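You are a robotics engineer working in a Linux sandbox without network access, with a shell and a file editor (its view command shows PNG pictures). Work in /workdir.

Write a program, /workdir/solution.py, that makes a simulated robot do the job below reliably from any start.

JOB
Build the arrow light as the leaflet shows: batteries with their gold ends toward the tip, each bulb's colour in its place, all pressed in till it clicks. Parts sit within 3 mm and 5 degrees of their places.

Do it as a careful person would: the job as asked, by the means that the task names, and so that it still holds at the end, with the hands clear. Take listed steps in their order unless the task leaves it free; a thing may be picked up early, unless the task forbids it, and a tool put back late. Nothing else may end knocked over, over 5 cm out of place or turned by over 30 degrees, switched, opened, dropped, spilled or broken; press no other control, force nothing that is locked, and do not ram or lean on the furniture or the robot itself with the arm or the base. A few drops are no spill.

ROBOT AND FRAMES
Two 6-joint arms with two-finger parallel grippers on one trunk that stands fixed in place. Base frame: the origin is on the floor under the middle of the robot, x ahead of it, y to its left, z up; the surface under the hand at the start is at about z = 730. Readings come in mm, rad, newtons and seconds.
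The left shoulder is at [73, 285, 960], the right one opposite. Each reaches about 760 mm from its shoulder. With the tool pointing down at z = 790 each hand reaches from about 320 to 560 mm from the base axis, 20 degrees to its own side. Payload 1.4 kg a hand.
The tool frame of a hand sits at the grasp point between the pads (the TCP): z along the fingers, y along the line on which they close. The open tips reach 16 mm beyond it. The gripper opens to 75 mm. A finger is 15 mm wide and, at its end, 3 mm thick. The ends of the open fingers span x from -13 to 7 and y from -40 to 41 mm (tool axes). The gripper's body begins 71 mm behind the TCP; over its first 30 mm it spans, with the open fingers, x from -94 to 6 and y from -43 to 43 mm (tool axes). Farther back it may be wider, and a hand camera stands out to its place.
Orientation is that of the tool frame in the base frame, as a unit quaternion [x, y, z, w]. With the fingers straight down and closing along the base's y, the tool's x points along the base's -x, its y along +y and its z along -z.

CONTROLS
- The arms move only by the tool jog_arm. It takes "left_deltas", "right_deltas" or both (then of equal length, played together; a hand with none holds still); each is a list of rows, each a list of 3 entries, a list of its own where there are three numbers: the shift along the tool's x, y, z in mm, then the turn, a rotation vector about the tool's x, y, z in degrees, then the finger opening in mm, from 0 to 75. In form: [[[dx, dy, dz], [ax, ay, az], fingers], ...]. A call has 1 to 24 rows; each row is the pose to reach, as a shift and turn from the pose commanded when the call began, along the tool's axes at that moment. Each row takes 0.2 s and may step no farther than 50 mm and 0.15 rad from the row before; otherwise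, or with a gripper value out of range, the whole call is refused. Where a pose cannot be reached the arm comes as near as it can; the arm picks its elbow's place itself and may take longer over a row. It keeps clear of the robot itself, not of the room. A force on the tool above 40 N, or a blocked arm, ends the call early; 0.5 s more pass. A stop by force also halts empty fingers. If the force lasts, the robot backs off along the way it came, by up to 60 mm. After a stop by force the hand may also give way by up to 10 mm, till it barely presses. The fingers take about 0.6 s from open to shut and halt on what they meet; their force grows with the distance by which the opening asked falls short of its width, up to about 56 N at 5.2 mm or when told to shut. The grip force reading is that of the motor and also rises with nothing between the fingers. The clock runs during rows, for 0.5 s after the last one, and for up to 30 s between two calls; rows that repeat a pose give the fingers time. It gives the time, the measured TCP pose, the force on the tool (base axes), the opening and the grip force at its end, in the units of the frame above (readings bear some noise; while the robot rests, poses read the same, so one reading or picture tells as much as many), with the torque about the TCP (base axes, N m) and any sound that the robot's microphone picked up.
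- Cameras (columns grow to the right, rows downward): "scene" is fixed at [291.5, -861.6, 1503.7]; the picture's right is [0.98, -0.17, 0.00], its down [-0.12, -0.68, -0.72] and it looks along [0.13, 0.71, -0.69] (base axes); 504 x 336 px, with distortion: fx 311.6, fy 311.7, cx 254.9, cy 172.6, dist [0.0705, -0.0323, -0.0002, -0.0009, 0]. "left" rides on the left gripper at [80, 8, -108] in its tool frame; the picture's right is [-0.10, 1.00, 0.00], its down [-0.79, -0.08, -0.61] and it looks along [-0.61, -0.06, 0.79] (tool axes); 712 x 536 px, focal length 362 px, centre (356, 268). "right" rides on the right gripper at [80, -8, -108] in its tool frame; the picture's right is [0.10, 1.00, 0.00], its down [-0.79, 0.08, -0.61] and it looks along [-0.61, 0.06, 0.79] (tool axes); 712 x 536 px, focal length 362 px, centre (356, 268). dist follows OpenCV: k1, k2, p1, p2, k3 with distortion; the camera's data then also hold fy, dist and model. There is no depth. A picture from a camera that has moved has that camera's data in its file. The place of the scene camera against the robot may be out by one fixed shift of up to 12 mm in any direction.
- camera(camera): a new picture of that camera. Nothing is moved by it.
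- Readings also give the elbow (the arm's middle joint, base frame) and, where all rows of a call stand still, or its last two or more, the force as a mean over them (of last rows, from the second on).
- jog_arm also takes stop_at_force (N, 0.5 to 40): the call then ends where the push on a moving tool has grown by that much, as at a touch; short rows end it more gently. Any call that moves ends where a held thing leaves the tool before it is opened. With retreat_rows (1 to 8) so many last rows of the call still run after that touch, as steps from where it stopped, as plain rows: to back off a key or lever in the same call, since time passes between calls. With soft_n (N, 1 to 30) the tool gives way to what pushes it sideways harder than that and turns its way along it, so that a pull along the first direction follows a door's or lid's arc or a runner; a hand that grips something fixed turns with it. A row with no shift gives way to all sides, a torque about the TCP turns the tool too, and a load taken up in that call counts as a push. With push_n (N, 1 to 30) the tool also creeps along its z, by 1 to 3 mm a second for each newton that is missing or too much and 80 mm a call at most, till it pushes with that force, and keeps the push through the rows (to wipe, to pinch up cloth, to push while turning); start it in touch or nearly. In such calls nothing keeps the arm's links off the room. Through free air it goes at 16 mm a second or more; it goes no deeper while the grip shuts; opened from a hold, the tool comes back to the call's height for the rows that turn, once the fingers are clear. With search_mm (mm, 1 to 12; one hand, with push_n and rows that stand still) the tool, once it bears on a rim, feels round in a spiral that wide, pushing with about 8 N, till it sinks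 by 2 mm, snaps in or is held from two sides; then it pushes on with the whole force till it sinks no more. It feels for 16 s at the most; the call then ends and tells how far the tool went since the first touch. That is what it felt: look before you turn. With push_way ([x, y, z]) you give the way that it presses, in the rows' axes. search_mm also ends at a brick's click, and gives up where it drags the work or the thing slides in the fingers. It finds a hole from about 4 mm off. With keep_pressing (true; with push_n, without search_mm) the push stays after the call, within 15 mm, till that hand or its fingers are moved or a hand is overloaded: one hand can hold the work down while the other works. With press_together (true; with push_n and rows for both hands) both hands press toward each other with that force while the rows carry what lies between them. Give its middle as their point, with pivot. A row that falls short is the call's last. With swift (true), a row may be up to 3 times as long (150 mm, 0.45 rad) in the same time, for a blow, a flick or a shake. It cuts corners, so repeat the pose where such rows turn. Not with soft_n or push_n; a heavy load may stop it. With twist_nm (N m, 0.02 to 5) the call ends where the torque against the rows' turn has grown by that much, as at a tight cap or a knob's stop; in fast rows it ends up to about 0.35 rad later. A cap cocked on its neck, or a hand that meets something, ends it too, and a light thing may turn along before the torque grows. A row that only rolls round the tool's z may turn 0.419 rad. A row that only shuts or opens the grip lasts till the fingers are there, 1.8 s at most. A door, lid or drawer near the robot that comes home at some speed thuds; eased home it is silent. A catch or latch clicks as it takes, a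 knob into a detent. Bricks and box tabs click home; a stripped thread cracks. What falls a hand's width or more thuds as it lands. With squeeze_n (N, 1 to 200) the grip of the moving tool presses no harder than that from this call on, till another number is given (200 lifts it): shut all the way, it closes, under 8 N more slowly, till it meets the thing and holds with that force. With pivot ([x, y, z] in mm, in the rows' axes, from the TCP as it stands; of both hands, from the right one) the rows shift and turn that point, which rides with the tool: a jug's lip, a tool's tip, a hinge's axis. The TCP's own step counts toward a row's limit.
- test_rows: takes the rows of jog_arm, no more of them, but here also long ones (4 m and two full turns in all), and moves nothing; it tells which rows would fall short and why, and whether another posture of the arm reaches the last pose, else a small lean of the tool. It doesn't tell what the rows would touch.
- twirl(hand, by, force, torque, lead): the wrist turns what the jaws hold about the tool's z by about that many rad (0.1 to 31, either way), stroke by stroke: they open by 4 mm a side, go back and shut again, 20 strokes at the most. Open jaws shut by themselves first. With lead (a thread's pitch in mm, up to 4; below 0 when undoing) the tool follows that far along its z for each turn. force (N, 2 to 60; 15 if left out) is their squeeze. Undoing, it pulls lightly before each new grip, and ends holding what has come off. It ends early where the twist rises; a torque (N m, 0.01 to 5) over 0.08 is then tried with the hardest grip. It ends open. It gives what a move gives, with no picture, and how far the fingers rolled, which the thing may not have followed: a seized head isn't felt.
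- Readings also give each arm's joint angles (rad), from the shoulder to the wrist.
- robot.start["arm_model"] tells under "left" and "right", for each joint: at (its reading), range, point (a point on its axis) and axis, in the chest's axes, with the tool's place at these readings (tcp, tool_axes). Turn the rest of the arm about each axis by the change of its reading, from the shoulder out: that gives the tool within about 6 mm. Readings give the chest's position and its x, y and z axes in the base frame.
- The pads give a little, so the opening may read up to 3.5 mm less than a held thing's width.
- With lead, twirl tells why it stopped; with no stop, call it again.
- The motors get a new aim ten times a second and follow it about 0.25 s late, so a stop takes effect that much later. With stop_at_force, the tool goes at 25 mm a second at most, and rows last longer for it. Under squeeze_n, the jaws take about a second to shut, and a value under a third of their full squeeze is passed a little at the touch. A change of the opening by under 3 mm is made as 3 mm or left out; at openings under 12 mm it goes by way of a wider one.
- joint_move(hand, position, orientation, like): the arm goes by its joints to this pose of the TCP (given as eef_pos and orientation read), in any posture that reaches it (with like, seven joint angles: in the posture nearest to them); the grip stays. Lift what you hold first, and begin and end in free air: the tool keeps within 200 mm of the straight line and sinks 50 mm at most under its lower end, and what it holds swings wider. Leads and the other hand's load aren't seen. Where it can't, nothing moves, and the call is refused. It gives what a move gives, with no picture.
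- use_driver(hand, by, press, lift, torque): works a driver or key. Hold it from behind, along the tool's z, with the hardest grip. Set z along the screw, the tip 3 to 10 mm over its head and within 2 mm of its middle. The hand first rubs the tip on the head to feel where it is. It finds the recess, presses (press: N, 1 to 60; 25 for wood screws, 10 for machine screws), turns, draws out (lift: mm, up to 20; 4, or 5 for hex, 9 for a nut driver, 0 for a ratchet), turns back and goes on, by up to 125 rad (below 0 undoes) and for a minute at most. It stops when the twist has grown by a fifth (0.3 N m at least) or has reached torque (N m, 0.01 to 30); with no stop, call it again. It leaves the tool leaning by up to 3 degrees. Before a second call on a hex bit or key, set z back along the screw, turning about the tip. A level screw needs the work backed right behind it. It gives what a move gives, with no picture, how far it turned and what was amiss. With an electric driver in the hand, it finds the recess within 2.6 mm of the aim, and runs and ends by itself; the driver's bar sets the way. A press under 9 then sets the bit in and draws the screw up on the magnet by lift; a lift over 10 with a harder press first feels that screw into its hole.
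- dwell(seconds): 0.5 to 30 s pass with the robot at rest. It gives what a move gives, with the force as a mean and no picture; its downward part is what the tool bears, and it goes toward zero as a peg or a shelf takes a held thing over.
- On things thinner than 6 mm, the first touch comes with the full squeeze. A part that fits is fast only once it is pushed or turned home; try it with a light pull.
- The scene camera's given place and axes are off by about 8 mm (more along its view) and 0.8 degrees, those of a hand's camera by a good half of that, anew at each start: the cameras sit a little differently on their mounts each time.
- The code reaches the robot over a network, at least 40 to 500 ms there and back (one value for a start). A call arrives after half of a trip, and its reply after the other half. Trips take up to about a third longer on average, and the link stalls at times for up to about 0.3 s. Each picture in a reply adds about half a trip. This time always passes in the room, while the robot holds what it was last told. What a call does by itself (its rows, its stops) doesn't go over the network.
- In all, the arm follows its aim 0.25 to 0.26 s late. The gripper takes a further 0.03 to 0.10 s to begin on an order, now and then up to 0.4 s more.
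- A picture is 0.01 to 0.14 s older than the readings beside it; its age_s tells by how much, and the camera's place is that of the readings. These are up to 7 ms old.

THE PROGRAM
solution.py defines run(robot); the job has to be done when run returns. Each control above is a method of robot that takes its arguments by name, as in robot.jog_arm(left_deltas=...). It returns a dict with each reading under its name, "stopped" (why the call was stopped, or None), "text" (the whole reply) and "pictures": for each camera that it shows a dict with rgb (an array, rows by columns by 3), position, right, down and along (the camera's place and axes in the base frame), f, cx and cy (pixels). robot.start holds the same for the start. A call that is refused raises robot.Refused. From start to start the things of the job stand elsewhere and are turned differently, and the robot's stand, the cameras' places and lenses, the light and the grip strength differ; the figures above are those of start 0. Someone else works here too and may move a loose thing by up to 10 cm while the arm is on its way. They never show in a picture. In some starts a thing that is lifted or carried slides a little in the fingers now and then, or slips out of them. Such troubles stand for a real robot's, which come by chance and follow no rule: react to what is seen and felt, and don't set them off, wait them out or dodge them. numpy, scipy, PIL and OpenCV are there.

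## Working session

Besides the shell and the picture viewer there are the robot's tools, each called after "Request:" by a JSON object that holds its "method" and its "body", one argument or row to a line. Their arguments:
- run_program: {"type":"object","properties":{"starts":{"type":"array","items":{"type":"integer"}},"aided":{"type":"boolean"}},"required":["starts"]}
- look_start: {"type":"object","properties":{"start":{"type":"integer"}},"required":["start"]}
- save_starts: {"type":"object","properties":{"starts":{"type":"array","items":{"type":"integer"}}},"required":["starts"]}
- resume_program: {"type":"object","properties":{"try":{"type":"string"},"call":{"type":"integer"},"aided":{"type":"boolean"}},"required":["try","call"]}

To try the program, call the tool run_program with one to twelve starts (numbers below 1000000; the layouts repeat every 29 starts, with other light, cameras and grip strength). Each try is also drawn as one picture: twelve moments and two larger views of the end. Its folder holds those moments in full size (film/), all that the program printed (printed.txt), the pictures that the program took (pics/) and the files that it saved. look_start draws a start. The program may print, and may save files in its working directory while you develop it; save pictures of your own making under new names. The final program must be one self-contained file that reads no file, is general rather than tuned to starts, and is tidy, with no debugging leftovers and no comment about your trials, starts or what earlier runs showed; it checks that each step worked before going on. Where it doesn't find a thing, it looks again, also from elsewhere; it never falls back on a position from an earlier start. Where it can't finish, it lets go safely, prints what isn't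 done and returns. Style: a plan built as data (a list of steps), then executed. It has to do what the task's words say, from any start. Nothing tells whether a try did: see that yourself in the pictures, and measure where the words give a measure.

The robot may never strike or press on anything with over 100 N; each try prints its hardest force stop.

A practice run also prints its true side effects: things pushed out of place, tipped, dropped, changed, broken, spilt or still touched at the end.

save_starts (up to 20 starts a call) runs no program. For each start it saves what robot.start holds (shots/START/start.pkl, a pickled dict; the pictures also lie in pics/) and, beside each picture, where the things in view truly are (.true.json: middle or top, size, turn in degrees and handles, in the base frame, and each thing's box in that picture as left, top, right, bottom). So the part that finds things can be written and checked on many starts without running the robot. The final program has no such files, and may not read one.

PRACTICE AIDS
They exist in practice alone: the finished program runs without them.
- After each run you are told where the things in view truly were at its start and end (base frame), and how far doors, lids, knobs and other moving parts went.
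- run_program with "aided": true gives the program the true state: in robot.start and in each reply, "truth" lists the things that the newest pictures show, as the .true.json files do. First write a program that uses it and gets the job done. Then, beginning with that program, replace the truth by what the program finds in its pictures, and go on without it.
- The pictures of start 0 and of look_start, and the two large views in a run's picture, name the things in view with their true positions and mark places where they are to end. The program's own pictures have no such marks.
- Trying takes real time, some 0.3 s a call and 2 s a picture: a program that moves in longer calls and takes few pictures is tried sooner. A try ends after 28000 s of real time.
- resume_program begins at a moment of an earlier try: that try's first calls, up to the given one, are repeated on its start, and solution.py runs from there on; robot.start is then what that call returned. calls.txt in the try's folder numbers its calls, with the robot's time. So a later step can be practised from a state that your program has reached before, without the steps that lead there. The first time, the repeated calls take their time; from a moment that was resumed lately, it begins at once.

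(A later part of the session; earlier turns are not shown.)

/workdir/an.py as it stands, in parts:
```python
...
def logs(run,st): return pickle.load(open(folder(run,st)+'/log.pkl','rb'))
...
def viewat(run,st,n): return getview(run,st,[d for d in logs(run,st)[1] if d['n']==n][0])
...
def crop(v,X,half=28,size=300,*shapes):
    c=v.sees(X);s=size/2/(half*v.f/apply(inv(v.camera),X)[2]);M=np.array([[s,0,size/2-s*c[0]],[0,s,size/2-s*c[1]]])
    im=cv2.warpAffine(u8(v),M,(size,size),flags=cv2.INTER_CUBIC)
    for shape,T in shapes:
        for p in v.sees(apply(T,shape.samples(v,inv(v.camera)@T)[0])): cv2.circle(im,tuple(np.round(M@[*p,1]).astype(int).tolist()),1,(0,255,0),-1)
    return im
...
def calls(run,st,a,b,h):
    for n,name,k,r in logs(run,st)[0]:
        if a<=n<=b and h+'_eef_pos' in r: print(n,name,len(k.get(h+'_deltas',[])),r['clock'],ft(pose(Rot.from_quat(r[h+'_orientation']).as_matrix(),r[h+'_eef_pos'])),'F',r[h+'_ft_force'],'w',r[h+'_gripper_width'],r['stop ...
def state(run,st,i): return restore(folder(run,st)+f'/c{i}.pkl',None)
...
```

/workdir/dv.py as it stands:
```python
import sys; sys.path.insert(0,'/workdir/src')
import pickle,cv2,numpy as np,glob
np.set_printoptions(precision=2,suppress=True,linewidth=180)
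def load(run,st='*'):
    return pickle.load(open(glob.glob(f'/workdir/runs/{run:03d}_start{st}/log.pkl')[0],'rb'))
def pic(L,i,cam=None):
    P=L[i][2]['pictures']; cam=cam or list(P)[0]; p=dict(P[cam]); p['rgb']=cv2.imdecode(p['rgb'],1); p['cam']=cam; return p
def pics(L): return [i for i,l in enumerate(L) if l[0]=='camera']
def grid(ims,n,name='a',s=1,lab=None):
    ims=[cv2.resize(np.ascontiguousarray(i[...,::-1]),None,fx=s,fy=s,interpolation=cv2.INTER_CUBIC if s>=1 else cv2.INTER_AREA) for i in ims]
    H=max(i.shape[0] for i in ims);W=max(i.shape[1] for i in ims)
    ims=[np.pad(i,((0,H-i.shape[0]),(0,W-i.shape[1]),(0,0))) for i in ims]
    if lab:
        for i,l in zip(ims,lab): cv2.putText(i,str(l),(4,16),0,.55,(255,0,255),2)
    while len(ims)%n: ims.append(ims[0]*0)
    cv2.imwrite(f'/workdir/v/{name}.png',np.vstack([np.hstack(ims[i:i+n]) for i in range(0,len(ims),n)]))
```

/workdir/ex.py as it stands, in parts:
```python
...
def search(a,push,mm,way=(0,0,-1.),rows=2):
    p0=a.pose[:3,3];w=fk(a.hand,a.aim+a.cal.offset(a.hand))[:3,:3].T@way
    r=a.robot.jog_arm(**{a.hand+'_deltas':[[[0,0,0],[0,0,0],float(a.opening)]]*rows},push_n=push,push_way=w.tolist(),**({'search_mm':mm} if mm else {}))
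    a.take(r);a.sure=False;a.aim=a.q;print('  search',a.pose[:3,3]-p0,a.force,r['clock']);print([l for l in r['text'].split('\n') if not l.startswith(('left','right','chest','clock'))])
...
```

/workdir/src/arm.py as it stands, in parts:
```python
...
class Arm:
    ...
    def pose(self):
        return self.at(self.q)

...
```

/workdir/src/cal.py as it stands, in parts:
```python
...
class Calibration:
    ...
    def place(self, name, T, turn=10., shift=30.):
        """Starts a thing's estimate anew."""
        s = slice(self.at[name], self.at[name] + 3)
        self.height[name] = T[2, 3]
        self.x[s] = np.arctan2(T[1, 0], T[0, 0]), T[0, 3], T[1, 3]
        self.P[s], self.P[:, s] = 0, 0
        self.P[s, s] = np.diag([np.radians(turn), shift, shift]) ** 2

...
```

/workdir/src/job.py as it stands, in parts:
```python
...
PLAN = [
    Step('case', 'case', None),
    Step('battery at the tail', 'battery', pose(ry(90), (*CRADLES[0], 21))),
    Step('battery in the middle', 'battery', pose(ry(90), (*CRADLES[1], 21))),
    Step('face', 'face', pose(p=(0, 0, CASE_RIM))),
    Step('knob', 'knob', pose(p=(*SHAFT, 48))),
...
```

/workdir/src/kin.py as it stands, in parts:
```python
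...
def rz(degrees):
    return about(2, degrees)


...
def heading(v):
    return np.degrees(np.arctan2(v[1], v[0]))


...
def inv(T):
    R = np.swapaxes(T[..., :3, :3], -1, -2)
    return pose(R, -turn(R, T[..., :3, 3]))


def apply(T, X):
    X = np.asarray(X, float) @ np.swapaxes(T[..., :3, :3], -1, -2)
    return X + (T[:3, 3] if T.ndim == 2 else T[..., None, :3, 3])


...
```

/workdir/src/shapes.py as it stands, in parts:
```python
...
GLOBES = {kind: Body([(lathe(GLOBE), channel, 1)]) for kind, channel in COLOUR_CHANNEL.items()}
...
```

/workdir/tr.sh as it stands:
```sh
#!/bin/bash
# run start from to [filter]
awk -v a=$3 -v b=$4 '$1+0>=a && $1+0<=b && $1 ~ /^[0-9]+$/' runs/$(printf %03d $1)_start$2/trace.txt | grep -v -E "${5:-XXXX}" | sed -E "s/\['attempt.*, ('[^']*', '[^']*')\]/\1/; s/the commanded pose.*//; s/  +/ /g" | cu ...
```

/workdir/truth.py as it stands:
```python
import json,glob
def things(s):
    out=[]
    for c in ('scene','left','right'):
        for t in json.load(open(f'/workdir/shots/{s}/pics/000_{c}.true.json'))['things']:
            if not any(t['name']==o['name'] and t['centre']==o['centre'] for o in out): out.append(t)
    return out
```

```bash
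cd /workdir && cat > t30.py <<'E'
exec(open('an.py').read())
ims=[];lab=[]
for d in logs(29,23)[1]:
    if 160<d['n']<275 and 'case' in d['found']:
        v=viewat(29,23,d['n']);C=d['things']['case']
        t=[t for t in d['truth'] if 'battery' in t['name']]; c=[t for t in d['truth'] if 'light case' in t['name']][0]
        Ct=pose(rz(c['yaw']),[*c['centre'][:2],730])
        print(d['n'],[(apply(inv(Ct),x['centre']).round(1).tolist(),x['tilt'],x['yaw']-c['yaw']) for x in t])
        if d['n']>190: ims.append(crop(v,(C@PLAN[1].seat)[:3,3],50,330));lab.append(d['n'])
grid(ims[:8],4,lab=lab)
calls(29,23,198,204,'right')
E
python3 t30.py; grep -n -i -E "hardest|force stop" runs/029_*/printed.txt | head; sed -n 199,203p runs/029_start23/calls.txt | cut -c1-300
```

```text
164 [([-283.6, 34.7, 16.0], 5, -277.0), ([-93.4, -0.6, 71.0], 62, 0.0)]
172 [([-283.6, 34.7, 16.0], 5, -277.0), ([-91.5, 3.0, 62.0], 67, 1.0)]
180 [([-283.6, 34.7, 16.0], 5, -277.0), ([-86.4, 1.1, 68.0], 66, 1.0)]
188 [([-283.6, 34.7, 16.0], 5, -277.0), ([-92.2, 3.7, 63.0], 67, -1.0)]
197 [([-283.6, 34.7, 16.0], 5, -277.0), ([-97.1, 1.3, 28.0], 47, -1.0)]
206 [([-283.6, 34.7, 16.0], 5, -277.0), ([-94.2, 0.0, 27.0], 29, -3.0)]
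223 [([-283.6, 34.7, 16.0], 5, -277.0), ([-94.2, 0.0, 27.0], 28, -3.0)]
238 [([-283.6, 34.7, 16.0], 5, -277.0), ([-94.2, 0.0, 27.0], 29, -2.0)]
244 [([-283.6, 34.7, 16.0], 5, -277.0), ([-94.2, 0.0, 27.0], 29, -2.0)]
249 [([-282.2, 34.8, 50.0], 3, -276.0), ([-94.2, 0.0, 27.0], 29, -2.0)]
273 [([-34.8, 1.7, 71.0], 3, 0.0), ([-94.2, 0.0, 27.0], 29, -2.0)]
198 jog_arm 7 405.5 [396.6   7.3 792.9] lean1 roll-5 yaw132 F [-0.1, 0.7, 1.2] w 8.2  
199 jog_arm 6 407.3 [395.9   8.2 784.7] lean1 roll-5 yaw131 F [0.5, -0.2, 2.0] w 8.2  
200 jog_arm 3 408.4 [393.6   9.9 783.3] lean1 roll-5 yaw132 F [-0.3, 1.1, 4.9] w 8.2  
201 jog_arm 3 409.5 [393.1  11.7 784.1] lean2 roll-5 yaw132 F [-1.2, 0.6, 4.7] w 8.5 stopped in row 3 (right hand): the force on the tool passed its limit at 40 N (the readings are from after the stop); the commanded pose is now the measured one 
202 joint_move 0 410.3 [393.2  11.7 784.5] lean2 roll-5 yaw132 F [-1.2, -0.6, 3.4] w 8.5  
203 jog_arm 7 412.2 [391.9   9.4 809. ] lean2 roll-5 yaw132 F [0.0, -0.5, -1.5] w 8.2  
204 jog_arm 6 414.0 [394.4   7.2 810.5] lean1 roll-4 yaw132 F [-0.5, 0.4, -0.2] w 8.2  
199 407.3 s jog_arm
200 408.4 s jog_arm
201 409.5 s jog_arm
202 410.3 s joint_move
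203 412.2 s jog_arm
```

View /workdir/v/a.png

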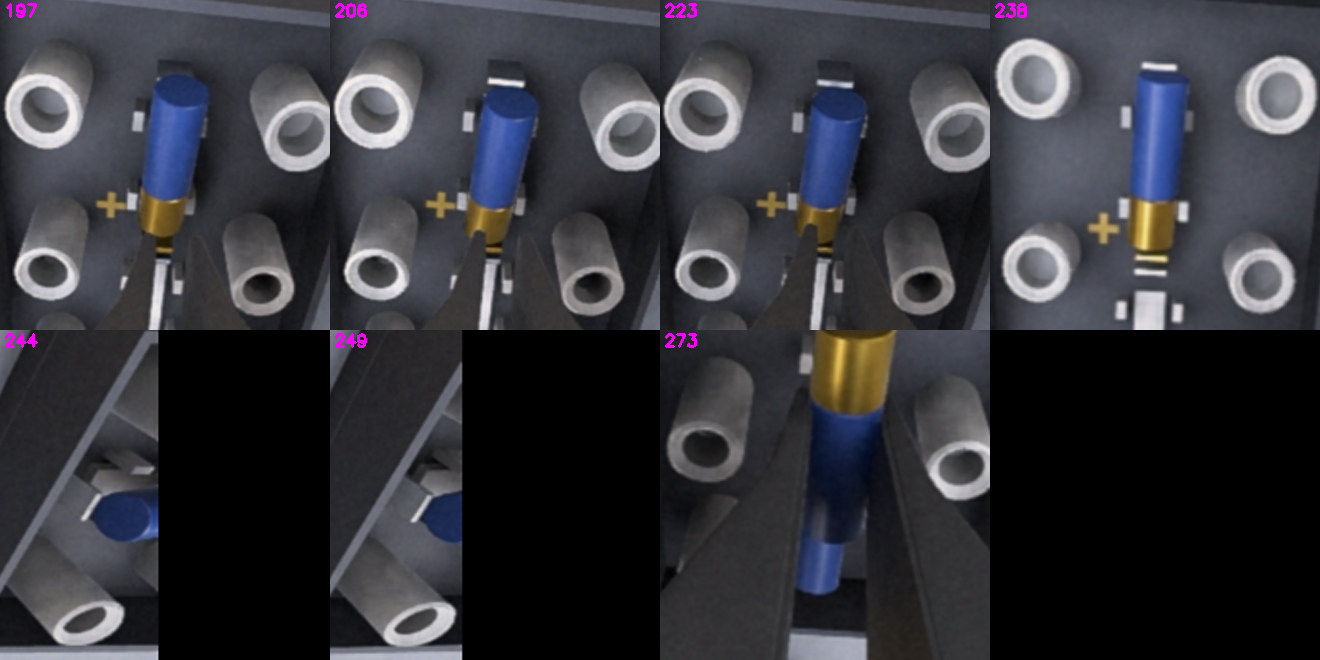

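```bash
cd /workdir && cat > t32.py <<'E'
import glob,re,numpy as np,collections
np.set_printoptions(precision=1,suppress=True,linewidth=200)
R=collections.defaultdict(list)
for f in sorted(glob.glob('runs/02[3-9]_start*/trace.txt')):
    k=0;pushed=False
    for l in open(f):
        if '========' in l: name=l.split()[4]; k=0
        if 'FAILED' in l: k=0
        m=re.search(r'lower \[.*yaw(-?\d+)',l)
        if m: yaw=np.radians(float(m[1]));pushed=False
        if 'push (9' in l: pushed=True
        m=re.search(r'lower (True|False) h(\S+) off\[(.*)\]',l)
        if m:
            o=np.array(m[3].split(),float);a=np.array([-np.cos(yaw),-np.sin(yaw)]);s=np.array([-a[1],a[0]])
            kind='bulb' if name in('red','yellow','blue') else name
            R[kind].append((f[5:16],m[1]=='True',pushed,float(m[2]),o@a+[0,0,0,3,-3,0][min(k,5)],o@s)); k+=1
for kind,L in R.items():
    ok=[l for l in L if l[1]]
    print(kind,len(L),'direct',sum(l[1] and not l[2] for l in L),'searched',sum(l[2] for l in L),'of them ok',sum(l[1] and l[2] for l in L))
    print('  h',np.array([l[3] for l in ok]));print('  toward camera',np.array([l[4] for l in ok]));print('  side',np.array([l[5] for l in ok]))
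E
python3 t32.py
```

```text
battery 16 direct 5 searched 11 of them ok 7
  h [-0.4  1.4  0.3  2.5  0.7  1.4  3.9 -2.5  0.1  2.9  0.6  3. ]
  toward camera [  4.2   0.6   0.   -0.4 -18.9  -0.4   0.7  -0.3   0.1   0.3   4.9   0.4]
  side [ -1.4  -0.7   1.1  -0.4 -10.5   0.1   1.2   1.7  -0.2   0.2   2.8  -1.5]
face 12 direct 0 searched 12 of them ok 5
  h [0.8 0.3 1.3 0.3 3.4]
  toward camera [3.6 1.6 0.8 0.7 0.1]
  side [ 2.7  1.5  2.1 -0.3 -0.1]
knob 12 direct 2 searched 10 of them ok 2
  h [0.9 3.5 1.1 2.9]
  toward camera [ 3.6  2.9  1.5 -0.5]
  side [ 0.9  1.1 -0.6 -0.1]
plaque 8 direct 1 searched 7 of them ok 2
  h [2.6 2.1 2.1]
  toward camera [-2.5  0.9  1.3]
  side [-0.7  0.8  0.4]
bulb 14 direct 11 searched 3 of them ok 3
  h [ 1.6  1.4  1.9  1.2  1.9  1.3  0.1  2.3  2.3  0.3 -0.1  1.7  3.2  2.5]
  toward camera [-2.7 -1.9  0.7 -2.9 -2.4 -0.4 -5.5 -1.5 -1.  -1.7 -1.7 -0.8 -5.8 -1.3]
  side [ 1.5  0.9  1.1  0.4 -0.3  0.6  0.7  0.3  1.7  1.1  1.3  0.2 -0.5  2.5]
```

```bash
cd /workdir && for d in runs/029_start*; do echo $d $(stat -c %y $d/c0.pkl | cut -c12-19) $(stat -c %y $d/log.pkl | cut -c12-19) $(ls $d/pics/*.png | wc -l) pics $(wc -l < $d/calls.txt) calls; done; cat t11.py | head -60; cat src/vis.py | sed -n 1,140p
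```

```text
runs/029_start0 03:34:23 03:48:55 51 pics 239 calls
runs/029_start10 03:34:52 04:23:06 222 pics 893 calls
runs/029_start12 03:34:22 03:44:41 38 pics 199 calls
runs/029_start17 03:34:23 04:15:32 105 pics 592 calls
runs/029_start23 03:34:23 04:32:48 146 pics 735 calls
runs/029_start7 03:34:57 03:40:15 26 pics 112 calls
exec(open('mk.py').read())
from truth import things
import time
from multiprocessing import Pool
class R:
    class Refused(Exception): pass
def mock(s):
    r=R();r.start=pickle.load(open(f'shots/{s}/start.pkl','rb'));j=Job(r);rng=np.random.default_rng(s)
    for t in things(s):
        n=t['name'];T=pose(rz(t.get('yaw',0)),t['centre'])
        if 'light case' in n: j.cal.place('case',raised(T,TABLE-T[2,3]))
        elif 'face board' in n: j.face_board=raised(T,TABLE-T[2,3])
        elif 'board' in n: j.cal.place('board',raised(T,TABLE-T[2,3]))
        elif 'teal' in n: j.loose.append(Part('face',raised(T,-9),500))
        elif 'plaq' in n: j.loose.append(Part('plaque',T,50))
        elif 'knob' in n: j.loose.append(Part('knob',T,50))
        elif 'batt' in n: j.loose.append(Part('battery',pose(rz(rng.uniform(0,360))@ry(90),T[:3,3]),50))
        elif 'push-in' in n:
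            P=pose(np.eye(3) if T[2,3]>758 else rz(rng.uniform(0,360))@ry(75),T[:3,3]);j.loose.append(Part(n.split()[0],nudge(P,[0,0,0,0,0,9]),50));j.loose[-1].flat=True
    return j
def f3(C): return f'({C[0,3]:.0f},{C[1,3]:.0f},{heading(C[:2,0]):.0f})'
class V: found={'case'}
def job(s):
    t0=time.process_time();j=mock(s);out=f'{s} n{len(j.loose)} t{time.process_time()-t0:.0f} {f3(j.case)}'
    j.find_case=lambda:None;j.look=lambda:V
    for a in j.arms.values(): a.travel=lambda T:None
    def close_on(part,g): j.held=Held(part,g.hold,inv(g.tool)@part.T);j.log.append(j.arm.hand[0])
    j.close_on=close_on;j.log=[]
    def bring(tool): j.log.append(f3(tool@j.held.G))
    j.bring=bring;j.put_down=lambda t:setattr(j,'held',None)
    try: j.place_case()
    except Failed as e: out+=' FAIL '+str(e)
    out+=' '+' '.join(j.log)+f' awk {j.awkwardness(j.case[None])[0]:.0f} t{time.process_time()-t0:.0f}'
    return out,j.case
if __name__=='__main__':
    cv2.setNumThreads(1);O=[]
    for o in Pool(2).imap(job,range(29)): print(o[0],flush=True);O.append(o[1])
    pickle.dump(O,open('work.pkl','wb'))
# ---------------------------------------------------------------- pictures and outline fitting

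def ring(r, z, n=32, at=(0, 0)):
    a = (np.arange(n) + .5) * 2 * np.pi / n
    return np.c_[at[0] + r * np.cos(a), at[1] + r * np.sin(a), np.full(n, float(z))]


def inset(poly, d):
    """The counter-clockwise polygon with every side moved inward by d."""
    t = unit(np.roll(poly, -1, 0) - poly)
    n = np.c_[-t[:, 1], t[:, 0]]
    m = np.roll(n, 1, 0)
    return poly + d * (n + m) / (1 + (n * m).sum(1, keepdims=True))


def at_height(poly, z):
    return np.c_[poly, np.full(len(poly), float(z))]


class Shape:
    """Edge samples of a rigid thing, with the convex solids that may hide them.

    Each sample has a point, a tangent, a direction toward the side on which its colour channel is
    the higher one (zero where that depends on the light) and the channel's number."""

    def __init__(self):
        self.rows = np.zeros((0, 10))
        self.planes, self.blocks = np.zeros((0, 14, 4)), []

    def line(self, a, b, side, channel, step=5.):
        a, b = np.array(a, float), np.array(b, float)
        n = max(1, int(round(np.linalg.norm(b - a) / step)))
        P = a + (b - a) * ((np.arange(n) + .5) / n)[:, None]
        self.rows = np.vstack([self.rows, np.c_[P, np.tile(np.r_[unit(b - a), side, channel], (n, 1))]])

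    def outline(self, poly, z, inward, channel, step=5.):
        P = at_height(poly, z)
        for a, b in zip(P, np.roll(P, -1, 0)):
            self.line(a, b, inward * np.cross([0, 0, 1], unit(b - a)), channel, step)

    def circle(self, at, r, z, inward, channel, n=16):
        out = ring(1, 0, n)
        self.rows = np.vstack([self.rows, np.c_[ring(r, z, n, at), np.cross([0, 0, 1], out), -inward * out, np.full(n, channel)]])

    def prism(self, poly, z0, z1):
        t = unit(np.roll(poly, -1, 0) - poly)
        n = np.c_[t[:, 1], -t[:, 0], np.zeros(len(t))]
        planes = np.vstack([np.c_[n, (n[:, :2] * poly).sum(1)], [0, 0, -1, -z0]] + [[0, 0, 1, z1]] * (13 - len(t)))
        self.planes = np.concatenate([self.planes, planes[None]])
        self.blocks.append(at_height(poly, z1))

    def post(self, at, r, z0, z1):
        self.prism(ring(r, 0, 12, at)[:, :2], z0, z1)

    def wall(self, poly, thick, z0, z1):
        inner = inset(poly, thick)
        for i in range(len(poly)):
            self.prism(np.array([poly[i - 1], poly[i], inner[i], inner[i - 1]]), z0, z1)

    def hidden(self, P, eye):
        """Which of the points are behind a solid, seen from eye (all in the thing's frame)."""
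        if not len(self.planes) or not len(P):
            return np.zeros(len(P), bool)
        n, d = self.planes[..., :3], self.planes[..., 3] - .25
        rate = np.einsum('mkj,nj->nmk', n, P - eye)
        t = (d - n @ eye) / np.where(np.abs(rate) < 1e-9, 1e-9, rate)
        enter = np.where(rate <= -1e-9, t, -np.inf).max(2)
        leave = np.where(rate > -1e-9, t, np.inf).min(2)
        return ((enter < leave) & (enter < 1) & (leave > 0)).any(1)

    def samples(self, view, T):
        """Visible samples as (points, normals in the picture, signed flags, channels); T: thing to camera."""
        P, t, side, channel = self.rows[:, :3], self.rows[:, 3:6], self.rows[:, 6:9], self.rows[:, 9].astype(int)
        px = view.pixels(apply(T, P))
        along = view.pixels(apply(T, P + .5 * t)) - px
        normal = unit(np.c_[-along[:, 1], along[:, 0]])
        sign = ((view.pixels(apply(T, P + .5 * side)) - px) * normal).sum(1)
        normal[sign < 0] *= -1
        ok = view.free(px) & (apply(T, P)[:, 2] > 40) & (np.linalg.norm(along, axis=1) > .1)
        ok[ok] = ~self.hidden(P[ok], inv(T)[:3, 3])
        return P[ok], normal[ok], np.abs(sign[ok]) > 1e-6, channel[ok]


class Slab:
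    """The silhouette of an upright slab with that outline."""

    def __init__(self, outline, height):
        self.outline, self.height = outline, height

    def samples(self, view, T):
        shape, eye = Shape(), inv(T)[:3, 3]
        shape.wall(self.outline, 3, 0, self.height)
        for a, b in zip(self.outline, np.roll(self.outline, -1, 0)):
            inward = np.cross([0, 0, 1], unit([*(b - a), 0]))
            z = self.height * ((eye[:2] - a) @ inward[:2] > 0)
            shape.line((*a, z), (*b, z), inward, GREY, 8.)
        return shape.samples(view, T)


GREY, TEAL, RED, YELLOW, BLUE, ANY = range(6)
TABLE_COLOUR = np.array([163., 167, 181])
COLOURS = {  # ranges of hue, saturation and value
    'red': (340, 375, .5, 1, 40, 999), 'yellow': (42, 68, .43, 1, 50, 999), 'blue': (195, 222, .45, 1, 40, 999),
    'navy': (222, 245, .33, 1, 25, 999), 'gold': (25, 48, .64, 1, 40, 999), 'teal': (150, 197, .2, 1, 25, 999),
    'pink': (335, 375, .2, 1, 60, 999), 'wood': (20, 48, .13, .6, 90, 999), 'dark': (0, 360, 0, .5, 0, 85), 'dim': (0, 360, 0, .5, 0, 122),
    'white': (0, 360, 0, .06, 140, 999), 'table': (200, 260, .045, .22, 100, 999)}


class View:
    """One picture, balanced so that the table has its usual colour."""

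    def __init__(self, picture, white):
        self.f, self.centre = picture['f'], np.array([picture['cx'], picture['cy']]) - .5
        self.mask = np.ones(picture['rgb'].shape[:2], bool)
        self.im = cv2.GaussianBlur(picture['rgb'].astype(np.float32), (0, 0), .7) * np.float32(TABLE_COLOUR / white)
        self.camera, self.tool, self.classes = np.eye(4), np.eye(4), None

    def colour(self, name):
        """Where the picture shows that colour."""
        if self.classes is None:
            h, s, v = cv2.cvtColor(self.im, cv2.COLOR_RGB2HSV).transpose(2, 0, 1)
            self.classes = {name: ((h - h0) % 360 <= h1 - h0) & (s >= s0) & (s <= s1) & (v >= v0) & (v <= v1)
                            for name, (h0, h1, s0, s1, v0, v1) in COLOURS.items()}
        return self.classes[name] & self.mask

    def without(self, things):
        """The view with those things, given as (blocks, pose), left out."""
        covered, rest = np.zeros(self.mask.shape, np.uint8), copy.copy(self)
        for X in (apply(inv(self.camera) @ T, block) for blocks, T in things for block in blocks):
            if X[:, 2].min() > 20:
                cv2.fillConvexPoly(covered, cv2.convexHull(np.round(np.clip(self.pixels(X), -2000, 2000)).astype(np.int32)), 1)
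        rest.mask = self.mask & (cv2.dilate(covered, np.ones((7, 7), np.uint8)) == 0)
        return rest

    def from_tool(self, mount, opening):
        """The view with the tool's frame in place of the base's."""
        view = copy.copy(self)
        view.camera, view.mask = mount, finger_mask(self, mount, opening, 3)
        return view
```

```bash
cd /workdir && ./tr.sh 29 7 70 90 | cut -c1-150; ./tr.sh 29 0 66 150 'reach|shows|height_over' | cut -c1-170; sed -n 140,295p src/vis.py
```

```text
 77 160 look r ['board'] 
 77 160 inspect battery [572.8 19.5 735.5] ax[-1.0, 0.05, 0.0] flat=True s28 err[ 1.8 -0.5 -1.5]
 77 160 FAILED no way to take the battery 'fetch:2003', 'pick_up:1962'
 77 160 recover held False width 75.0
 80 163 look r [] 
 80 163 inspect battery [667.6 -85. 736.6] ax[0.72, 0.69, 0.0] flat=True s19 err[ 2.6 1. -0.4]
 80 163 FAILED no way to take the battery 'fetch:2003', 'pick_up:1962'
 80 163 recover held False width 75.0
 83 167 look r ['board'] 
 83 167 inspect battery [572.8 19.4 735.6] ax[-1.0, 0.05, 0.0] flat=True s28 err[ 1.8 -0.6 -1.4]
 83 167 FAILED no way to take the battery 'fetch:2003', 'pick_up:1962'
 83 167 recover held False width 75.0
 86 171 look r [] 
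 86 171 inspect battery [667.1 -83.7 736.6] ax[0.72, 0.69, 0.0] flat=True s18 err[ 2.1 2.3 -0.4]
 86 171 FAILED no way to take the battery 'fetch:2003', 'pick_up:1962'
 86 171 recover held False width 75.0
 89 174 look r ['board'] 
 89 174 inspect battery [572.9 19.4 735.6] ax[-1.0, 0.05, 0.0] flat=True s28 err[ 1.9 -0.6 -1.4]
 89 174 FAILED no way to take the battery 'fetch:2003', 'pick_up:1962'
 89 174 recover held False width 75.0
 66 167 set_aside battery [ 280. -250. 737.] ax[0.17, -0.98, 0.0] flat=False s1000
 69 170 look r ['case'] (417.1,-64.7,-167.5) err[-0.9 0.3 0. ] dyaw0.5
 69 170 inspect battery [ 282.8 -249.7 735.6] ax[0.18, -0.98, 0.11] flat=False s39 err[-1.2 2.3 -1.4]
 72 175 look r ['case'] (417.1,-64.7,-167.5) err[-0.9 0.3 0. ] dyaw0.5
 72 175 close_on right battery [ 283.2 -249.4 736.2] ax[0.18, -0.98, 0.09] flat=False s39 err[-0.8 2.6 -0.8] tool [ 283.5 -251.4 748.7] lean0 roll0 yaw101 cost 2.8 hold (
 76 186 close_on width 13.0 G [-1.1 -0. 12.9] z[1.0, 0.0, -0.09] x[0.09, 0.01, 1.0]
 77 186 look r ['case'] (417.2,-64.7,-167.5) err[-0.8 0.3 0. ] dyaw0.5
 77 186 feel w13.0 [ 0.7 0.1 13.7] z[1.0, 0.0, -0.07] x[0.07, 0.01, 1.0] err[-0.6 0.5 -0.1]
 78 189 # STOP stopped in row 4 (right hand): the held thing left the tool; 
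 78 189 FAILED stopped in row 4 (right hand): the held thing left the tool; 
 78 189 recover held True width 0.0
 79 190 drop_it 
 84 198 look r ['case'] (417.2,-64.6,-167.5) err[-0.8 0.4 0. ] dyaw0.5
 84 198 inspect battery [ 295.6 -244.2 736.1] ax[0.09, -1.0, 0.0] flat=True s40 err[-0.4 0.8 -0.9]
 87 203 look r ['case'] (417.2,-64.6,-167.5) err[-0.8 0.4 0. ] dyaw0.5
 87 203 close_on right battery [ 295.4 -243.1 735.6] ax[0.09, -1.0, 0.0] flat=True s40 err[-0.6 1.9 -1.4] tool [ 295.7 -246.1 747.8] lean5 roll0 yaw95 cost 3.1 hold (0, 0
 91 214 close_on width 13.0 G [-1.9 0. 12. ] z[1.0, 0.0, -0.09] x[0.09, 0.0, 1.0]
 92 214 look r ['case'] (417.3,-64.6,-167.5) err[-0.7 0.4 0. ] dyaw0.5
 92 214 feel w13.0 [ 0.1 0. 12.5] z[1.0, 0.0, -0.09] x[0.09, 0.0, 1.0] err[-0.4 1. -0. ]
 95 222 look r ['case'] (416.7,-64.2,-167.6) err[-1.3 0.8 0. ] dyaw0.4
 95 222 feel w13.0 [ 0. 0. 12.6] z[1.0, -0.0, -0.08] x[0.08, 0.0, 1.0] err[ 0.3 1.3 -1. ]
 95 222 lower [507.3 -45.6 769.5] lean4 roll6 yaw12
 100 233 push (9,) {'search_mm': 5}
 102 254 lower True h0.7 off[16.3 14.2]
 104 259 press_home hard False
 107 263 look r ['case'] (415.8,-64.4,-167.6) err[-2.2 0.6 0. ] dyaw0.4
 110 270 look r ['case'] (416.1,-64.1,-167.6) err[-1.9 0.9 0. ] dyaw0.4
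 114 282 look r ['case'] (415.8,-64.1,-167.5) err[-2.2 0.9 0. ] dyaw0.5
 118 291 look r ['case'] (415.6,-64.2,-167.6) err[-2.4 0.8 0. ] dyaw0.4
 118 291 FAILED the battery at the tail is not in its place 'press_home:2119', 'confirm:2096'
 118 291 recover held False width 8.1
 121 296 look r ['case'] (415.3,-64.3,-167.7) err[-2.7 0.7 0. ] dyaw0.3
 121 296 inspect battery [524.3 -23.4 749.5] ax[-0.97, -0.1, 0.24] flat=False s24 err[-0.7 1.6 -4.5]
 124 302 look r ['case'] (423.6,-59.2,-167.4) err[5.6 5.8 0. ] dyaw0.6
 128 313 look r ['case'] (411.8,-65.1,-167.4) err[-6.2 -0.1 0. ] dyaw0.6
 128 313 close_on right battery [518.5 -24.7 755.8] ax[-0.94, -0.11, 0.31] flat=False s24 err[-6.5 0.3 1.8] tool [498. -28.4 770.2] lean28 roll0 yaw17 cost 11.4 hold (0, 
 133 325 close_on width 13.0 G [-11.3 -0. 23. ] z[0.69, 0.0, -0.72] x[0.72, 0.05, 0.69]
 134 325 look r ['case'] (411.6,-65.6,-167.3) err[-6.4 -0.6 0. ] dyaw0.7
 134 325 feel w13.0 [-10.6 -0.2 23.1] z[0.68, 0.0, -0.73] x[0.73, 0.05, 0.68] err[-7.6 -0.8 1. ]
 134 325 set_aside 
 134 325 FAILED nowhere to lay the battery 'new:2243', 'set_aside:1989'
 134 325 recover held True width 13.0
 135 329 set_aside 
 135 329 drop_it 
 135 329 push (3,) {}
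 142 343 look r ['case'] (412.2,-65.4,-167.5) err[-5.8 -0.4 0. ] dyaw0.5
 142 343 inspect battery [502.3 -26.7 746.5] ax[-0.23, 0.95, 0.21] flat=False s40 err[-4.7 0.3 -3.5]
 142 343 FAILED no way to take the battery 'fetch:2003', 'pick_up:1962'
 142 343 recover held False width 20.9
 145 350 look r ['board'] 
 145 350 inspect battery [ 384.2 -377.3 739.4] ax[-0.92, -0.38, -0.13] flat=False s45 err[ 1.2 0.7 -2.6]
 148 355 look r ['board', 'case'] (413.6,-64.7,-167.5) err[-4.4 0.3 0. ] dyaw0.5
 148 355 close_on right battery [ 382.6 -376.6 741.9] ax[-0.9, -0.42, -0.12] flat=False s45 err[-0.4 1.4 -0.1] tool [ 378.8 -378.4 753.8] lean10 roll0 yaw25 cost 13.0 hol

    def distance(self, X):
        return np.linalg.norm(X - self.camera[:3, 3])

    def sees(self, X):
        """The pixels of points of the base frame."""
        return self.pixels(apply(inv(self.camera), X))

    def on_level(self, px, z):
        """Where the pixels' rays meet the level z."""
        way = self.rays(px) @ self.camera[:3, :3].T
        return self.camera[:3, 3] + way * (z - self.camera[2, 3]) / np.minimum(way[..., 2:], -1e-3)

    def pixels(self, X):
        return X[..., :2] / np.maximum(X[..., 2:], 1.) * self.f + self.centre

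    def rays(self, px):
        px = np.asarray(px, float)
        return np.concatenate([(px - self.centre) / self.f, np.ones(px.shape[:-1] + (1,))], -1)

    def free(self, px):
        h, w = self.mask.shape
        i = np.round(np.clip(px, -1, 9999)).astype(int)
        ok = (i[:, 0] > 3) & (i[:, 1] > 3) & (i[:, 0] < w - 4) & (i[:, 1] < h - 4)
        ok[ok] = self.mask[i[ok, 1], i[ok, 0]]
        return ok

    def edges(self, px, normal, signed, channel, reach):
        """Offsets (pixels along the normals) and strengths of the best edges near px."""
        s = np.arange(-reach - 1, reach + 1.01, .5)
        tangent = np.c_[-normal[:, 1], normal[:, 0]]
        strip = 0
        for k in (-1., 0., 1.):
            at = ((px + k * tangent)[:, None] + s[None, :, None] * normal[:, None]).astype(np.float32)
            strip = strip + cv2.remap(self.im, at[..., 0], at[..., 1], cv2.INTER_LINEAR, borderMode=cv2.BORDER_REPLICATE) / 3
        slope = strip[:, 2:] - strip[:, :-2]
        mix = np.array([[.33, .34, .33], [-1, .7, .3], [1, -.6, -.4], [.4, .6, -1], [-.8, -.2, 1], [0, 0, 0]])
        g = np.einsum('nsc,nc->ns', slope, mix[channel])
        g = np.where(signed[:, None], g, np.abs(g))
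        g = np.where((channel == ANY)[:, None], np.linalg.norm(slope, axis=2) / 1.5, g)
        mid, s = g[:, 1:-1], s[2:-2]
        peak = (mid >= g[:, :-2]) & (mid > g[:, 2:]) & (mid > 2.5)
        score = np.where(peak, np.minimum(np.abs(mid), 40) ** .5 * np.exp(-.5 * (s / (.8 * reach)) ** 2), 0)
        k, i = score.argmax(1), np.arange(len(px))
        a, b, c = g[i, k], g[i, k + 1], g[i, k + 2]
        return s[k] + .25 * (a - c) / np.minimum(a - 2 * b + c, -1e-6), np.where(score[i, k] > 0, b, 0)


def edge_equations(view, shape, T, reach):
    """Normal equations for nudging T (thing to camera) onto the picture's edges, and each sample's hit."""
    P, normal, signed, channel = shape.samples(view, T)
    if len(P) < 4:
        return np.zeros((6, 6)), np.zeros(6), np.zeros(0, bool)
    X = apply(T, P)
    off, strength = view.edges(view.pixels(X), normal, signed, channel, reach)
    grad = np.c_[normal, -(normal * X[:, :2]).sum(1) / X[:, 2]] * (view.f / X[:, 2:]) @ T[:3, :3]
    J = np.c_[np.cross(P, grad), grad]
    w = np.minimum(strength / 12, 1) / (1 + (off / (.3 * reach)) ** 2) ** 2
    return (J.T * w) @ J, (J.T * w) @ off, (strength > 0) & (np.abs(off) < 1.2)


def fit(sights, shape, T, doubt, reaches=(8, 8, 5, 5, 3, 3, 2, 2)):
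    """Fits a thing's pose to the edges in sights, a list of (view, pose of its camera).

    doubt is the inverse covariance of the first guess T. Gives the pose, the share and the number of
    samples that lie on edges, and what the pictures alone say as an inverse covariance."""
    first = T
    for reach in reaches:
        parts = [edge_equations(view, shape, inv(C) @ T, reach) for view, C in sights]
        H, g = sum(p[0] for p in parts), sum(p[1] for p in parts)
        T = nudge(T, np.linalg.solve(H + doubt, 1.3 * g + doubt @ gap(T, first)))
    hits = np.concatenate([p[2] for p in parts])
    return T, hits.mean() if len(hits) else 0., int(hits.sum()), H


def spread(turn, shift):
    """Inverse covariance from the spreads of the turn (degrees) and of the shift (mm)."""
    return np.diag(np.r_[np.radians(turn) * np.ones(3), shift * np.ones(3)] ** -2.)


def outer_spread(T, turns, shifts):
    """The same for a thing at T, with the spreads given about and along the axes of T's outer frame."""
    R = np.kron(np.eye(2), T[:3, :3])
    return R.T @ spread(turns, shifts) @ R


def lathe(profile, n=32):
    return np.vstack([ring(r, z, n) for r, z in profile])


class Body:
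    """A thing that is seen by its silhouette: one or two convex parts as (points, channel, sign).

    sign tells whether the channel is higher (1) or lower (-1) inside; the second part lies below
    the level z = split and the first above it."""

    def __init__(self, parts, split=0., edges=None):
        self.parts, self.split, self.edges = parts, split, edges
        self.blocks = [part[0] for part in parts]

    def hulls(self, view, T):
        out = []
        for P, _, _ in self.parts:
            px = view.pixels(apply(T, P))
            order = cv2.convexHull(px.astype(np.float32), returnPoints=False)[:, 0]
            out.append((P[order], px[order]))
        return out

    def samples(self, view, T):
        hulls, out = self.hulls(view, T), []
        front = int(inv(T)[2, 3] < self.split)
        for k, ((P, px), (_, channel, sign)) in enumerate(zip(hulls, self.parts)):
            step = np.roll(px, -1, 0) - px
            lengths = np.maximum(np.linalg.norm(step, axis=1), 1e-9)
            ends = np.cumsum(lengths)
            s = np.linspace(0, ends[-1], int(np.clip(ends[-1] / 3, 12, 120)), endpoint=False)
            i = np.minimum(np.searchsorted(ends, s), len(P) - 1)
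            Q = P[i] + (1 - (ends[i] - s) / lengths[i])[:, None] * (np.roll(P, -1, 0)[i] - P[i])
            at, inward = view.pixels(apply(T, Q)), unit(np.c_[-step[i, 1], step[i, 0]])
            ok, channels, signs = view.free(at), np.full(len(Q), channel), np.full(len(Q), sign)
            if len(hulls) > 1:
                depth = depth_inside(hulls[1 - k][1], at)
                over = (depth > 1.5) & (k == front)
                ok &= over | (depth < -1.5)
                channels[over], signs[over] = (channel, sign) if k == 0 else (self.parts[0][1], -self.parts[0][2])
            out.append((Q[ok], (inward * np.where(signs < 0, -1, 1)[:, None])[ok], signs[ok] != 0, channels[ok]))
        if self.edges is not None:
            out.append(self.edges.samples(view, T))
        return tuple(np.concatenate(column) for column in zip(*out))

    def patch(self, view, T):
        """Where the picture should show each part."""
        image = np.zeros(view.mask.shape, np.uint8)
        layers = list(enumerate(self.hulls(view, T), 1))
        for k, (_, px) in layers[::1 if inv(T)[2, 3] < self.split else -1]:
            cv2.fillConvexPoly(image, np.round(np.clip(px, -2000, 2000) * 8).astype(np.int32), k, shift=3)
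        return image


def evidence(sights, shape, T, reach=2):
    """For each visible edge sample, how well an edge in the picture bears it out (0 to 1), and its point."""
    found = []
    for view, C in sights:
        P, normal, signed, channel = shape.samples(view, inv(C) @ T)
        if len(P):
            off, strength = view.edges(view.pixels(apply(inv(C) @ T, P)), normal, signed, channel, reach)
            found.append(np.c_[np.minimum(strength / 14, 1) * np.exp(-(off / reach) ** 2), P])
    found = np.vstack(found) if found else np.zeros((0, 4))
    return found[:, 0], found[:, 1:]


def depth_inside(hull, px):
    """How far the pixels are inside a convex polygon (below zero outside)."""
    step = unit(np.roll(hull, -1, 0) - hull)
    inward = np.c_[-step[:, 1], step[:, 0]]
    return (px @ inward.T - (hull * inward).sum(1)).min(1)
```

```bash
cd /workdir && cat > t33.py <<'E'
import numpy as np
from truth import things
for s in range(29):
    T=things(s)
    l=[t for t in T if 'leaf' in t['name']]
    far=[(round(np.hypot(t['centre'][0]-60,abs(t['centre'][1])-300)),t['name'][:10],t['centre'][:2]) for t in T if any(k in t['name'] for k in('push','batt','plaq','knob'))]
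    print(s,[(t['centre'],t['size'],t.get('yaw')) for t in l][:1],sorted(far)[-2:])
E
python3 t33.py
```

```text
0 [] [(553, 'blue push-', [604.0, -397.0]), (577, 'white part', [588.0, -533.0])]
1 [] [(586, 'red push-i', [620.0, -474.0]), (588, 'blue push-', [637.0, -412.0])]
2 [] [(583, 'red push-i', [638.0, -222.0]), (601, 'yellow pus', [631.0, -112.0])]
3 [] [(609, 'yellow pus', [653.0, -163.0]), (614, 'red push-i', [662.0, -420.0])]
4 [] [(567, 'red push-i', [595.0, -488.0]), (586, 'blue and g', [633.0, -425.0])]
5 [] [(570, 'red push-i', [609.0, -453.0]), (601, 'yellow pus', [657.0, -228.0])]
6 [] [(560, 'blue and g', [617.0, -356.0]), (669, 'red push-i', [710.0, -457.0])]
7 [] [(583, 'blue and g', [571.0, 20.0]), (642, 'blue and g', [665.0, -86.0])]
8 [] [(575, 'yellow pus', [598.0, -504.0]), (597, 'red push-i', [657.0, -280.0])]
9 [] [(561, 'yellow pus', [576.0, -519.0]), (580, 'red push-i', [635.0, -374.0])]
10 [] [(613, 'blue push-', [639.0, -501.0]), (636, 'yellow pus', [633.0, -577.0])]
11 [] [(589, 'yellow pus', [632.0, -159.0]), (618, 'blue and g', [660.0, -448.0])]
12 [] [(570, 'white part', [630.0, -308.0]), (574, 'blue and g', [629.0, -222.0])]
13 [] [(560, 'blue push-', [593.0, -471.0]), (638, 'red push-i', [695.0, -357.0])]
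14 [] [(643, 'red push-i', [701.0, -353.0]), (667, 'yellow pus', [722.0, -217.0])]
15 [] [(558, 'yellow pus', [590.0, -476.0]), (579, 'red push-i', [635.0, -371.0])]
16 [] [(563, 'yellow pus', [596.0, -472.0]), (572, 'blue and g', [631.0, -335.0])]
17 [] [(558, 'blue push-', [598.0, -151.0]), (576, 'blue push-', [632.0, -365.0])]
18 [] [(547, 'blue push-', [606.0, -260.0]), (582, 'yellow pus', [637.0, -375.0])]
19 [] [(563, 'blue push-', [619.0, -364.0]), (570, 'white part', [594.0, -500.0])]
20 [] [(568, 'blue and g', [609.0, -153.0]), (642, 'yellow pus', [686.0, -441.0])]
21 [] [(615, 'yellow pus', [651.0, -129.0]), (684, 'blue push-', [732.0, -430.0])]
22 [] [(580, 'blue push-', [622.0, -156.0]), (582, 'red push-i', [628.0, -426.0])]
23 [] [(558, 'blue and g', [612.0, -379.0]), (612, 'yellow pus', [622.0, -58.0])]
24 [] [(612, 'red push-i', [606.0, -576.0]), (623, 'blue and g', [670.0, -426.0])]
25 [] [(585, 'blue push-', [578.0, -572.0]), (599, 'red push-i', [651.0, -396.0])]
26 [] [(549, 'white part', [601.0, -392.0]), (550, 'blue push-', [605.0, -223.0])]
27 [] [(557, 'blue and g', [617.0, -286.0]), (558, 'red push-i', [605.0, -182.0])]
28 [] [(548, 'white part', [604.0, -364.0]), (593, 'red push-i', [653.0, -282.0])]
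```

View /workdir/start0/pics/000_scene.png

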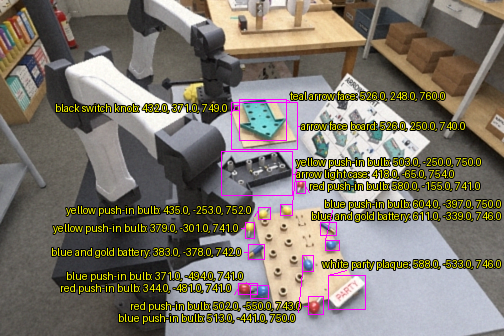

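```bash
cd /workdir && cat truth.py mk.py; cat > t33.py <<'E'
exec(open('an.py').read())
from truth import things
for s in (21,14,6):
    print(s,len([t for t in things(s) if any(k in t['name'] for k in('push','batt','plaq','knob'))]),[t for t in things(s) if 'push' in t['name'] and t['centre'][0]>690])
print([len([t for t in things(s) if any(k in t['name'] for k in('push','batt','plaq','knob'))]) for s in range(29)])
for st in (17,12):
  j=state(29,st,1)
  for p in j.loose:
    if p.kind in GLOBES or p.kind=='battery':
        t=min(things(st),key=lambda t:np.linalg.norm(p.place-t['centre']))
        print(p.kind,p.place.round(),round(heading(p.T[:2,2])),p.T[2,2].round(2),{k:v for k,v in t.items() if k not in('name','box')})
E
python3 t33.py
```

```text
import json,glob
def things(s):
    out=[]
    for c in ('scene','left','right'):
        for t in json.load(open(f'/workdir/shots/{s}/pics/000_{c}.true.json'))['things']:
            if not any(t['name']==o['name'] and t['centre']==o['centre'] for o in out): out.append(t)
    return out
import sys,os
exec(''.join(open(f'/workdir/src/{n}.py').read()+'\n' for n in ('kin','vis','shapes','cal','arm','see','parts','plan','job') if os.path.exists(f'/workdir/src/{n}.py')))
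from dv import *
def draw(v,shape,T,im=None,s=2,col=(255,0,0)):
    if im is None: im=cv2.resize(np.clip(v.im,0,255).astype(np.uint8),None,fx=s,fy=s,interpolation=cv2.INTER_CUBIC)
    P=shape.samples(v,T)[0]
    for p in v.pixels(apply(T,P)): cv2.circle(im,tuple(np.round((p+.5)*s-.5).astype(int).tolist()),1,col,-1)
    return im
def rough_mask(v):
    m=np.ones(v.mask.shape,np.uint8)
    cv2.fillPoly(m,[np.array([[250,215],[275,240],[280,400],[445,400],[430,200],[470,200],[680,400],[712,536],[0,536],[60,400]])],0); v.mask=m>0
def shapefit(make,g,views,Ts,rounds=(5,4,3,2,2,2),fix=()):
    # joint fit of shape parameters and poses; make(g) must keep the number of rows
    names=[k for k in g if k not in fix]
    for reach in rounds:
        S=make(g); D=[]
        for k in names:
            h=dict(g);h[k]+=.01;D.append((make(h).rows[:,:3]-S.rows[:,:3])/.01)
        D=np.array(D);n=len(names);N=n+6*len(views);H=np.eye(N)*1e-2;b=np.zeros(N);rs=[]
        for i,(v,T) in enumerate(zip(views,Ts)):
            P,normal,signed,ch=S.samples(v,T);idx=[np.argmin(np.abs(S.rows[:,:3]-p).sum(1)) for p in P]
            X=apply(T,P);off,st=v.edges(v.pixels(X),normal,signed,ch,reach)
            grad=np.c_[normal,-(normal*X[:,:2]).sum(1)/X[:,2]]*(v.f/X[:,2:])@T[:3,:3]
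            J=np.zeros((len(P),N));J[:,:n]=np.einsum('knj,nj->nk',D[:,idx],grad);J[:,n+6*i:n+6*i+6]=np.c_[np.cross(P,grad),grad]
            w=np.minimum(st/12,1)/(1+(off/(.3*reach))**2)**2
            H+=(J.T*w)@J;b+=(J.T*w)@off;rs.append(off[st>0])
        x=np.linalg.solve(H,b)*1.2
        for k,d in zip(names,x): g[k]+=d
        Ts=[nudge(T,x[n+6*i:n+6*i+6]) for i,T in enumerate(Ts)]
    print('mad',[round(float(np.median(np.abs(r))),2) for r in rs]);print({k:round(float(x),2) for k,x in g.items()})
    return g,Ts

def tool_of(r,h): return pose(Rot.from_quat(r[h+'_orientation']).as_matrix(),r[h+'_eef_pos'])
def cam_of(p): return pose(Rot.from_matrix(np.array([p['right'],p['down'],p['along']]).T).as_matrix(),p['position'])
def qpic(L,i):
    h=L[i][1]['camera'];G=inv(tool_of(L[0][2],h))@cam_of(L[0][2]['pictures'][h]);return ik(h,cam_of(L[i][2]['pictures'][h])@inv(G))
TN={'case':'arrow light case','face':'teal arrow face','board':'bulb board'}
def shot(L,i):
    h=L[i][1]['camera'];j=max(k for k in range(i) if h+'_gripper_width' in L[k][2]);return pic(L,i),qpic(L,i),L[j][2][h+'_gripper_width']
PAL={'red':(255,0,0),'yellow':(255,255,0),'blue':(0,160,255),'navy':(0,0,200),'gold':(255,128,0),'teal':(0,200,160),'wood':(160,130,90),'dark':(0,0,0),'white':(255,255,255)}
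def classmap(v):
    o=np.full(v.im.shape,110,np.uint8)
    for c in PAL: o[v.colour(c)]=PAL[c]
    return o
def u8(v): return np.clip(v.im,0,255).astype(np.uint8)
21 13 [{'name': 'blue push-in bulb', 'centre': [732.0, -430.0, 741.0], 'size': [26.0, 26.0, 47.0], 'yaw': -139.0, 'tilt': 74, 'foot_top_z': [718.0, 765.0], 'box': [363, 241, 378, 254]}]
14 13 [{'name': 'red push-in bulb', 'centre': [701.0, -353.0, 741.0], 'size': [26.0, 26.0, 47.0], 'yaw': -24.0, 'tilt': 75, 'foot_top_z': [717.0, 765.0], 'box': [333, 185, 345, 196]}, {'name': 'yellow push-in bulb', 'centre': [722.0, -217.0, 743.0], 'size': [26.0, 26.0, 47.0], 'yaw': 174.0, 'tilt': 91, 'foot_top_z': [726.0, 759.0], 'box': [306, 160, 318, 169]}]
6 13 [{'name': 'red push-in bulb', 'centre': [710.0, -457.0, 741.0], 'size': [26.0, 26.0, 47.0], 'yaw': 72.0, 'tilt': 74, 'foot_top_z': [718.0, 764.0], 'box': [204, 81, 213, 92]}]
[13, 13, 13, 13, 13, 13, 13, 13, 13, 13, 13, 13, 13, 12, 13, 13, 13, 13, 13, 12, 13, 13, 13, 13, 13, 13, 13, 12, 13]
battery [ 389. -140.  738.] -163 0.11 {'centre': [389.0, -140.0, 743.0], 'size': [50.0, 14.0, 14.0], 'yaw': -163.0, 'tilt': 15, 'foot_top_z': [729.0, 757.0]}
blue [ 373. -280.  742.] 75 0.26 {'centre': [371.0, -288.0, 741.0], 'size': [26.0, 26.0, 47.0], 'yaw': -153.0, 'tilt': 75, 'foot_top_z': [720.0, 762.0]}
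battery [ 517. -149.  746.] -94 0.0 {'centre': [515.0, -150.0, 746.0], 'size': [50.0, 14.0, 14.0], 'yaw': -92.0, 'tilt': 0, 'foot_top_z': [739.0, 753.0]}
yellow [ 318. -201.  743.] -121 0.26 {'centre': [324.0, -195.0, 741.0], 'size': [26.0, 26.0, 47.0], 'yaw': -22.0, 'tilt': 74, 'foot_top_z': [718.0, 765.0]}
blue [ 646. -275.  743.] 104 0.26 {'centre': [597.0, -237.0, 752.0], 'size': [26.0, 26.0, 47.0], 'yaw': -157.0, 'tilt': 96, 'foot_top_z': [733.0, 772.0]}
blue [ 601. -142.  751.] 83 0.26 {'centre': [598.0, -151.0, 750.0], 'size': [26.0, 26.0, 47.0], 'yaw': -143.0, 'tilt': 75, 'foot_top_z': [729.0, 771.0]}
yellow [ 593. -230.  751.] 129 -0.07 {'centre': [597.0, -237.0, 752.0], 'size': [26.0, 26.0, 47.0], 'yaw': -157.0, 'tilt': 96, 'foot_top_z': [733.0, 772.0]}
red [ 567. -279.  752.] 36 0.04 {'centre': [558.0, -284.0, 751.0], 'size': [26.0, 26.0, 47.0], 'yaw': 149.0, 'tilt': 84, 'foot_top_z': [733.0, 769.0]}
red [ 481. -219.  771.] -41 1.0 {'centre': [481.0, -220.0, 762.0], 'size': [26.0, 26.0, 47.0], 'yaw': -91.0, 'tilt': 0, 'foot_top_z': [739.0, 786.0]}
yellow [ 564. -454.  743.] 99 0.26 {'centre': [565.0, -462.0, 741.0], 'size': [26.0, 26.0, 47.0], 'yaw': 53.0, 'tilt': 75, 'foot_top_z': [720.0, 762.0]}
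red [ 452. -411.  743.] -57 -0.13 {'centre': [447.0, -403.0, 743.0], 'size': [26.0, 26.0, 47.0], 'yaw': -133.0, 'tilt': 96, 'foot_top_z': [724.0, 762.0]}
blue [ 409. -271.  752.] 23 0.27 {'centre': [400.0, -274.0, 750.0], 'size': [26.0, 26.0, 47.0], 'yaw': 155.0, 'tilt': 75, 'foot_top_z': [729.0, 771.0]}
red [ 494. -114.  752.] -34 0.26 {'centre': [487.0, -109.0, 750.0], 'size': [26.0, 26.0, 47.0], 'yaw': 96.0, 'tilt': 75, 'foot_top_z': [729.0, 771.0]}
yellow [ 376. -142.  743.] 105 0.26 {'centre': [377.0, -150.0, 741.0], 'size': [26.0, 26.0, 47.0], 'yaw': -149.0, 'tilt': 75, 'foot_top_z': [717.0, 765.0]}
battery [ 535. -326.  746.] -33 0.0 {'centre': [534.0, -326.0, 746.0], 'size': [50.0, 14.0, 14.0], 'yaw': -33.0, 'tilt': 0, 'foot_top_z': [739.0, 753.0]}
red [ 533. -406.  743.] -96 -0.15 {'centre': [533.0, -397.0, 744.0], 'size': [26.0, 26.0, 47.0], 'yaw': -16.0, 'tilt': 98, 'foot_top_z': [722.0, 765.0]}
blue [550. -61. 742.] -41 0.26 {'centre': [543.0, -56.0, 741.0], 'size': [26.0, 26.0, 47.0], 'yaw': 33.0, 'tilt': 75, 'foot_top_z': [717.0, 765.0]}
blue [ 432. -190.  771.] -180 1.0 {'centre': [430.0, -190.0, 762.0], 'size': [26.0, 26.0, 47.0], 'yaw': -90.0, 'tilt': 0, 'foot_top_z': [739.0, 786.0]}
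red [ 601. -170.  752.] -20 0.26 {'centre': [592.0, -168.0, 750.0], 'size': [26.0, 26.0, 47.0], 'yaw': 111.0, 'tilt': 75, 'foot_top_z': [729.0, 771.0]}
battery [ 630. -221.  745.] 176 0.32 {'centre': [629.0, -222.0, 744.0], 'size': [50.0, 14.0, 14.0], 'yaw': 175.0, 'tilt': 17, 'foot_top_z': [730.0, 758.0]}
yellow [393. -81. 743.] 60 0.26 {'centre': [388.0, -88.0, 743.0], 'size': [26.0, 26.0, 47.0], 'yaw': 136.0, 'tilt': 96, 'foot_top_z': [724.0, 763.0]}
yellow [ 469. -379.  752.] -102 0.26 {'centre': [469.0, -369.0, 750.0], 'size': [26.0, 26.0, 47.0], 'yaw': 32.0, 'tilt': 75, 'foot_top_z': [729.0, 771.0]}
```

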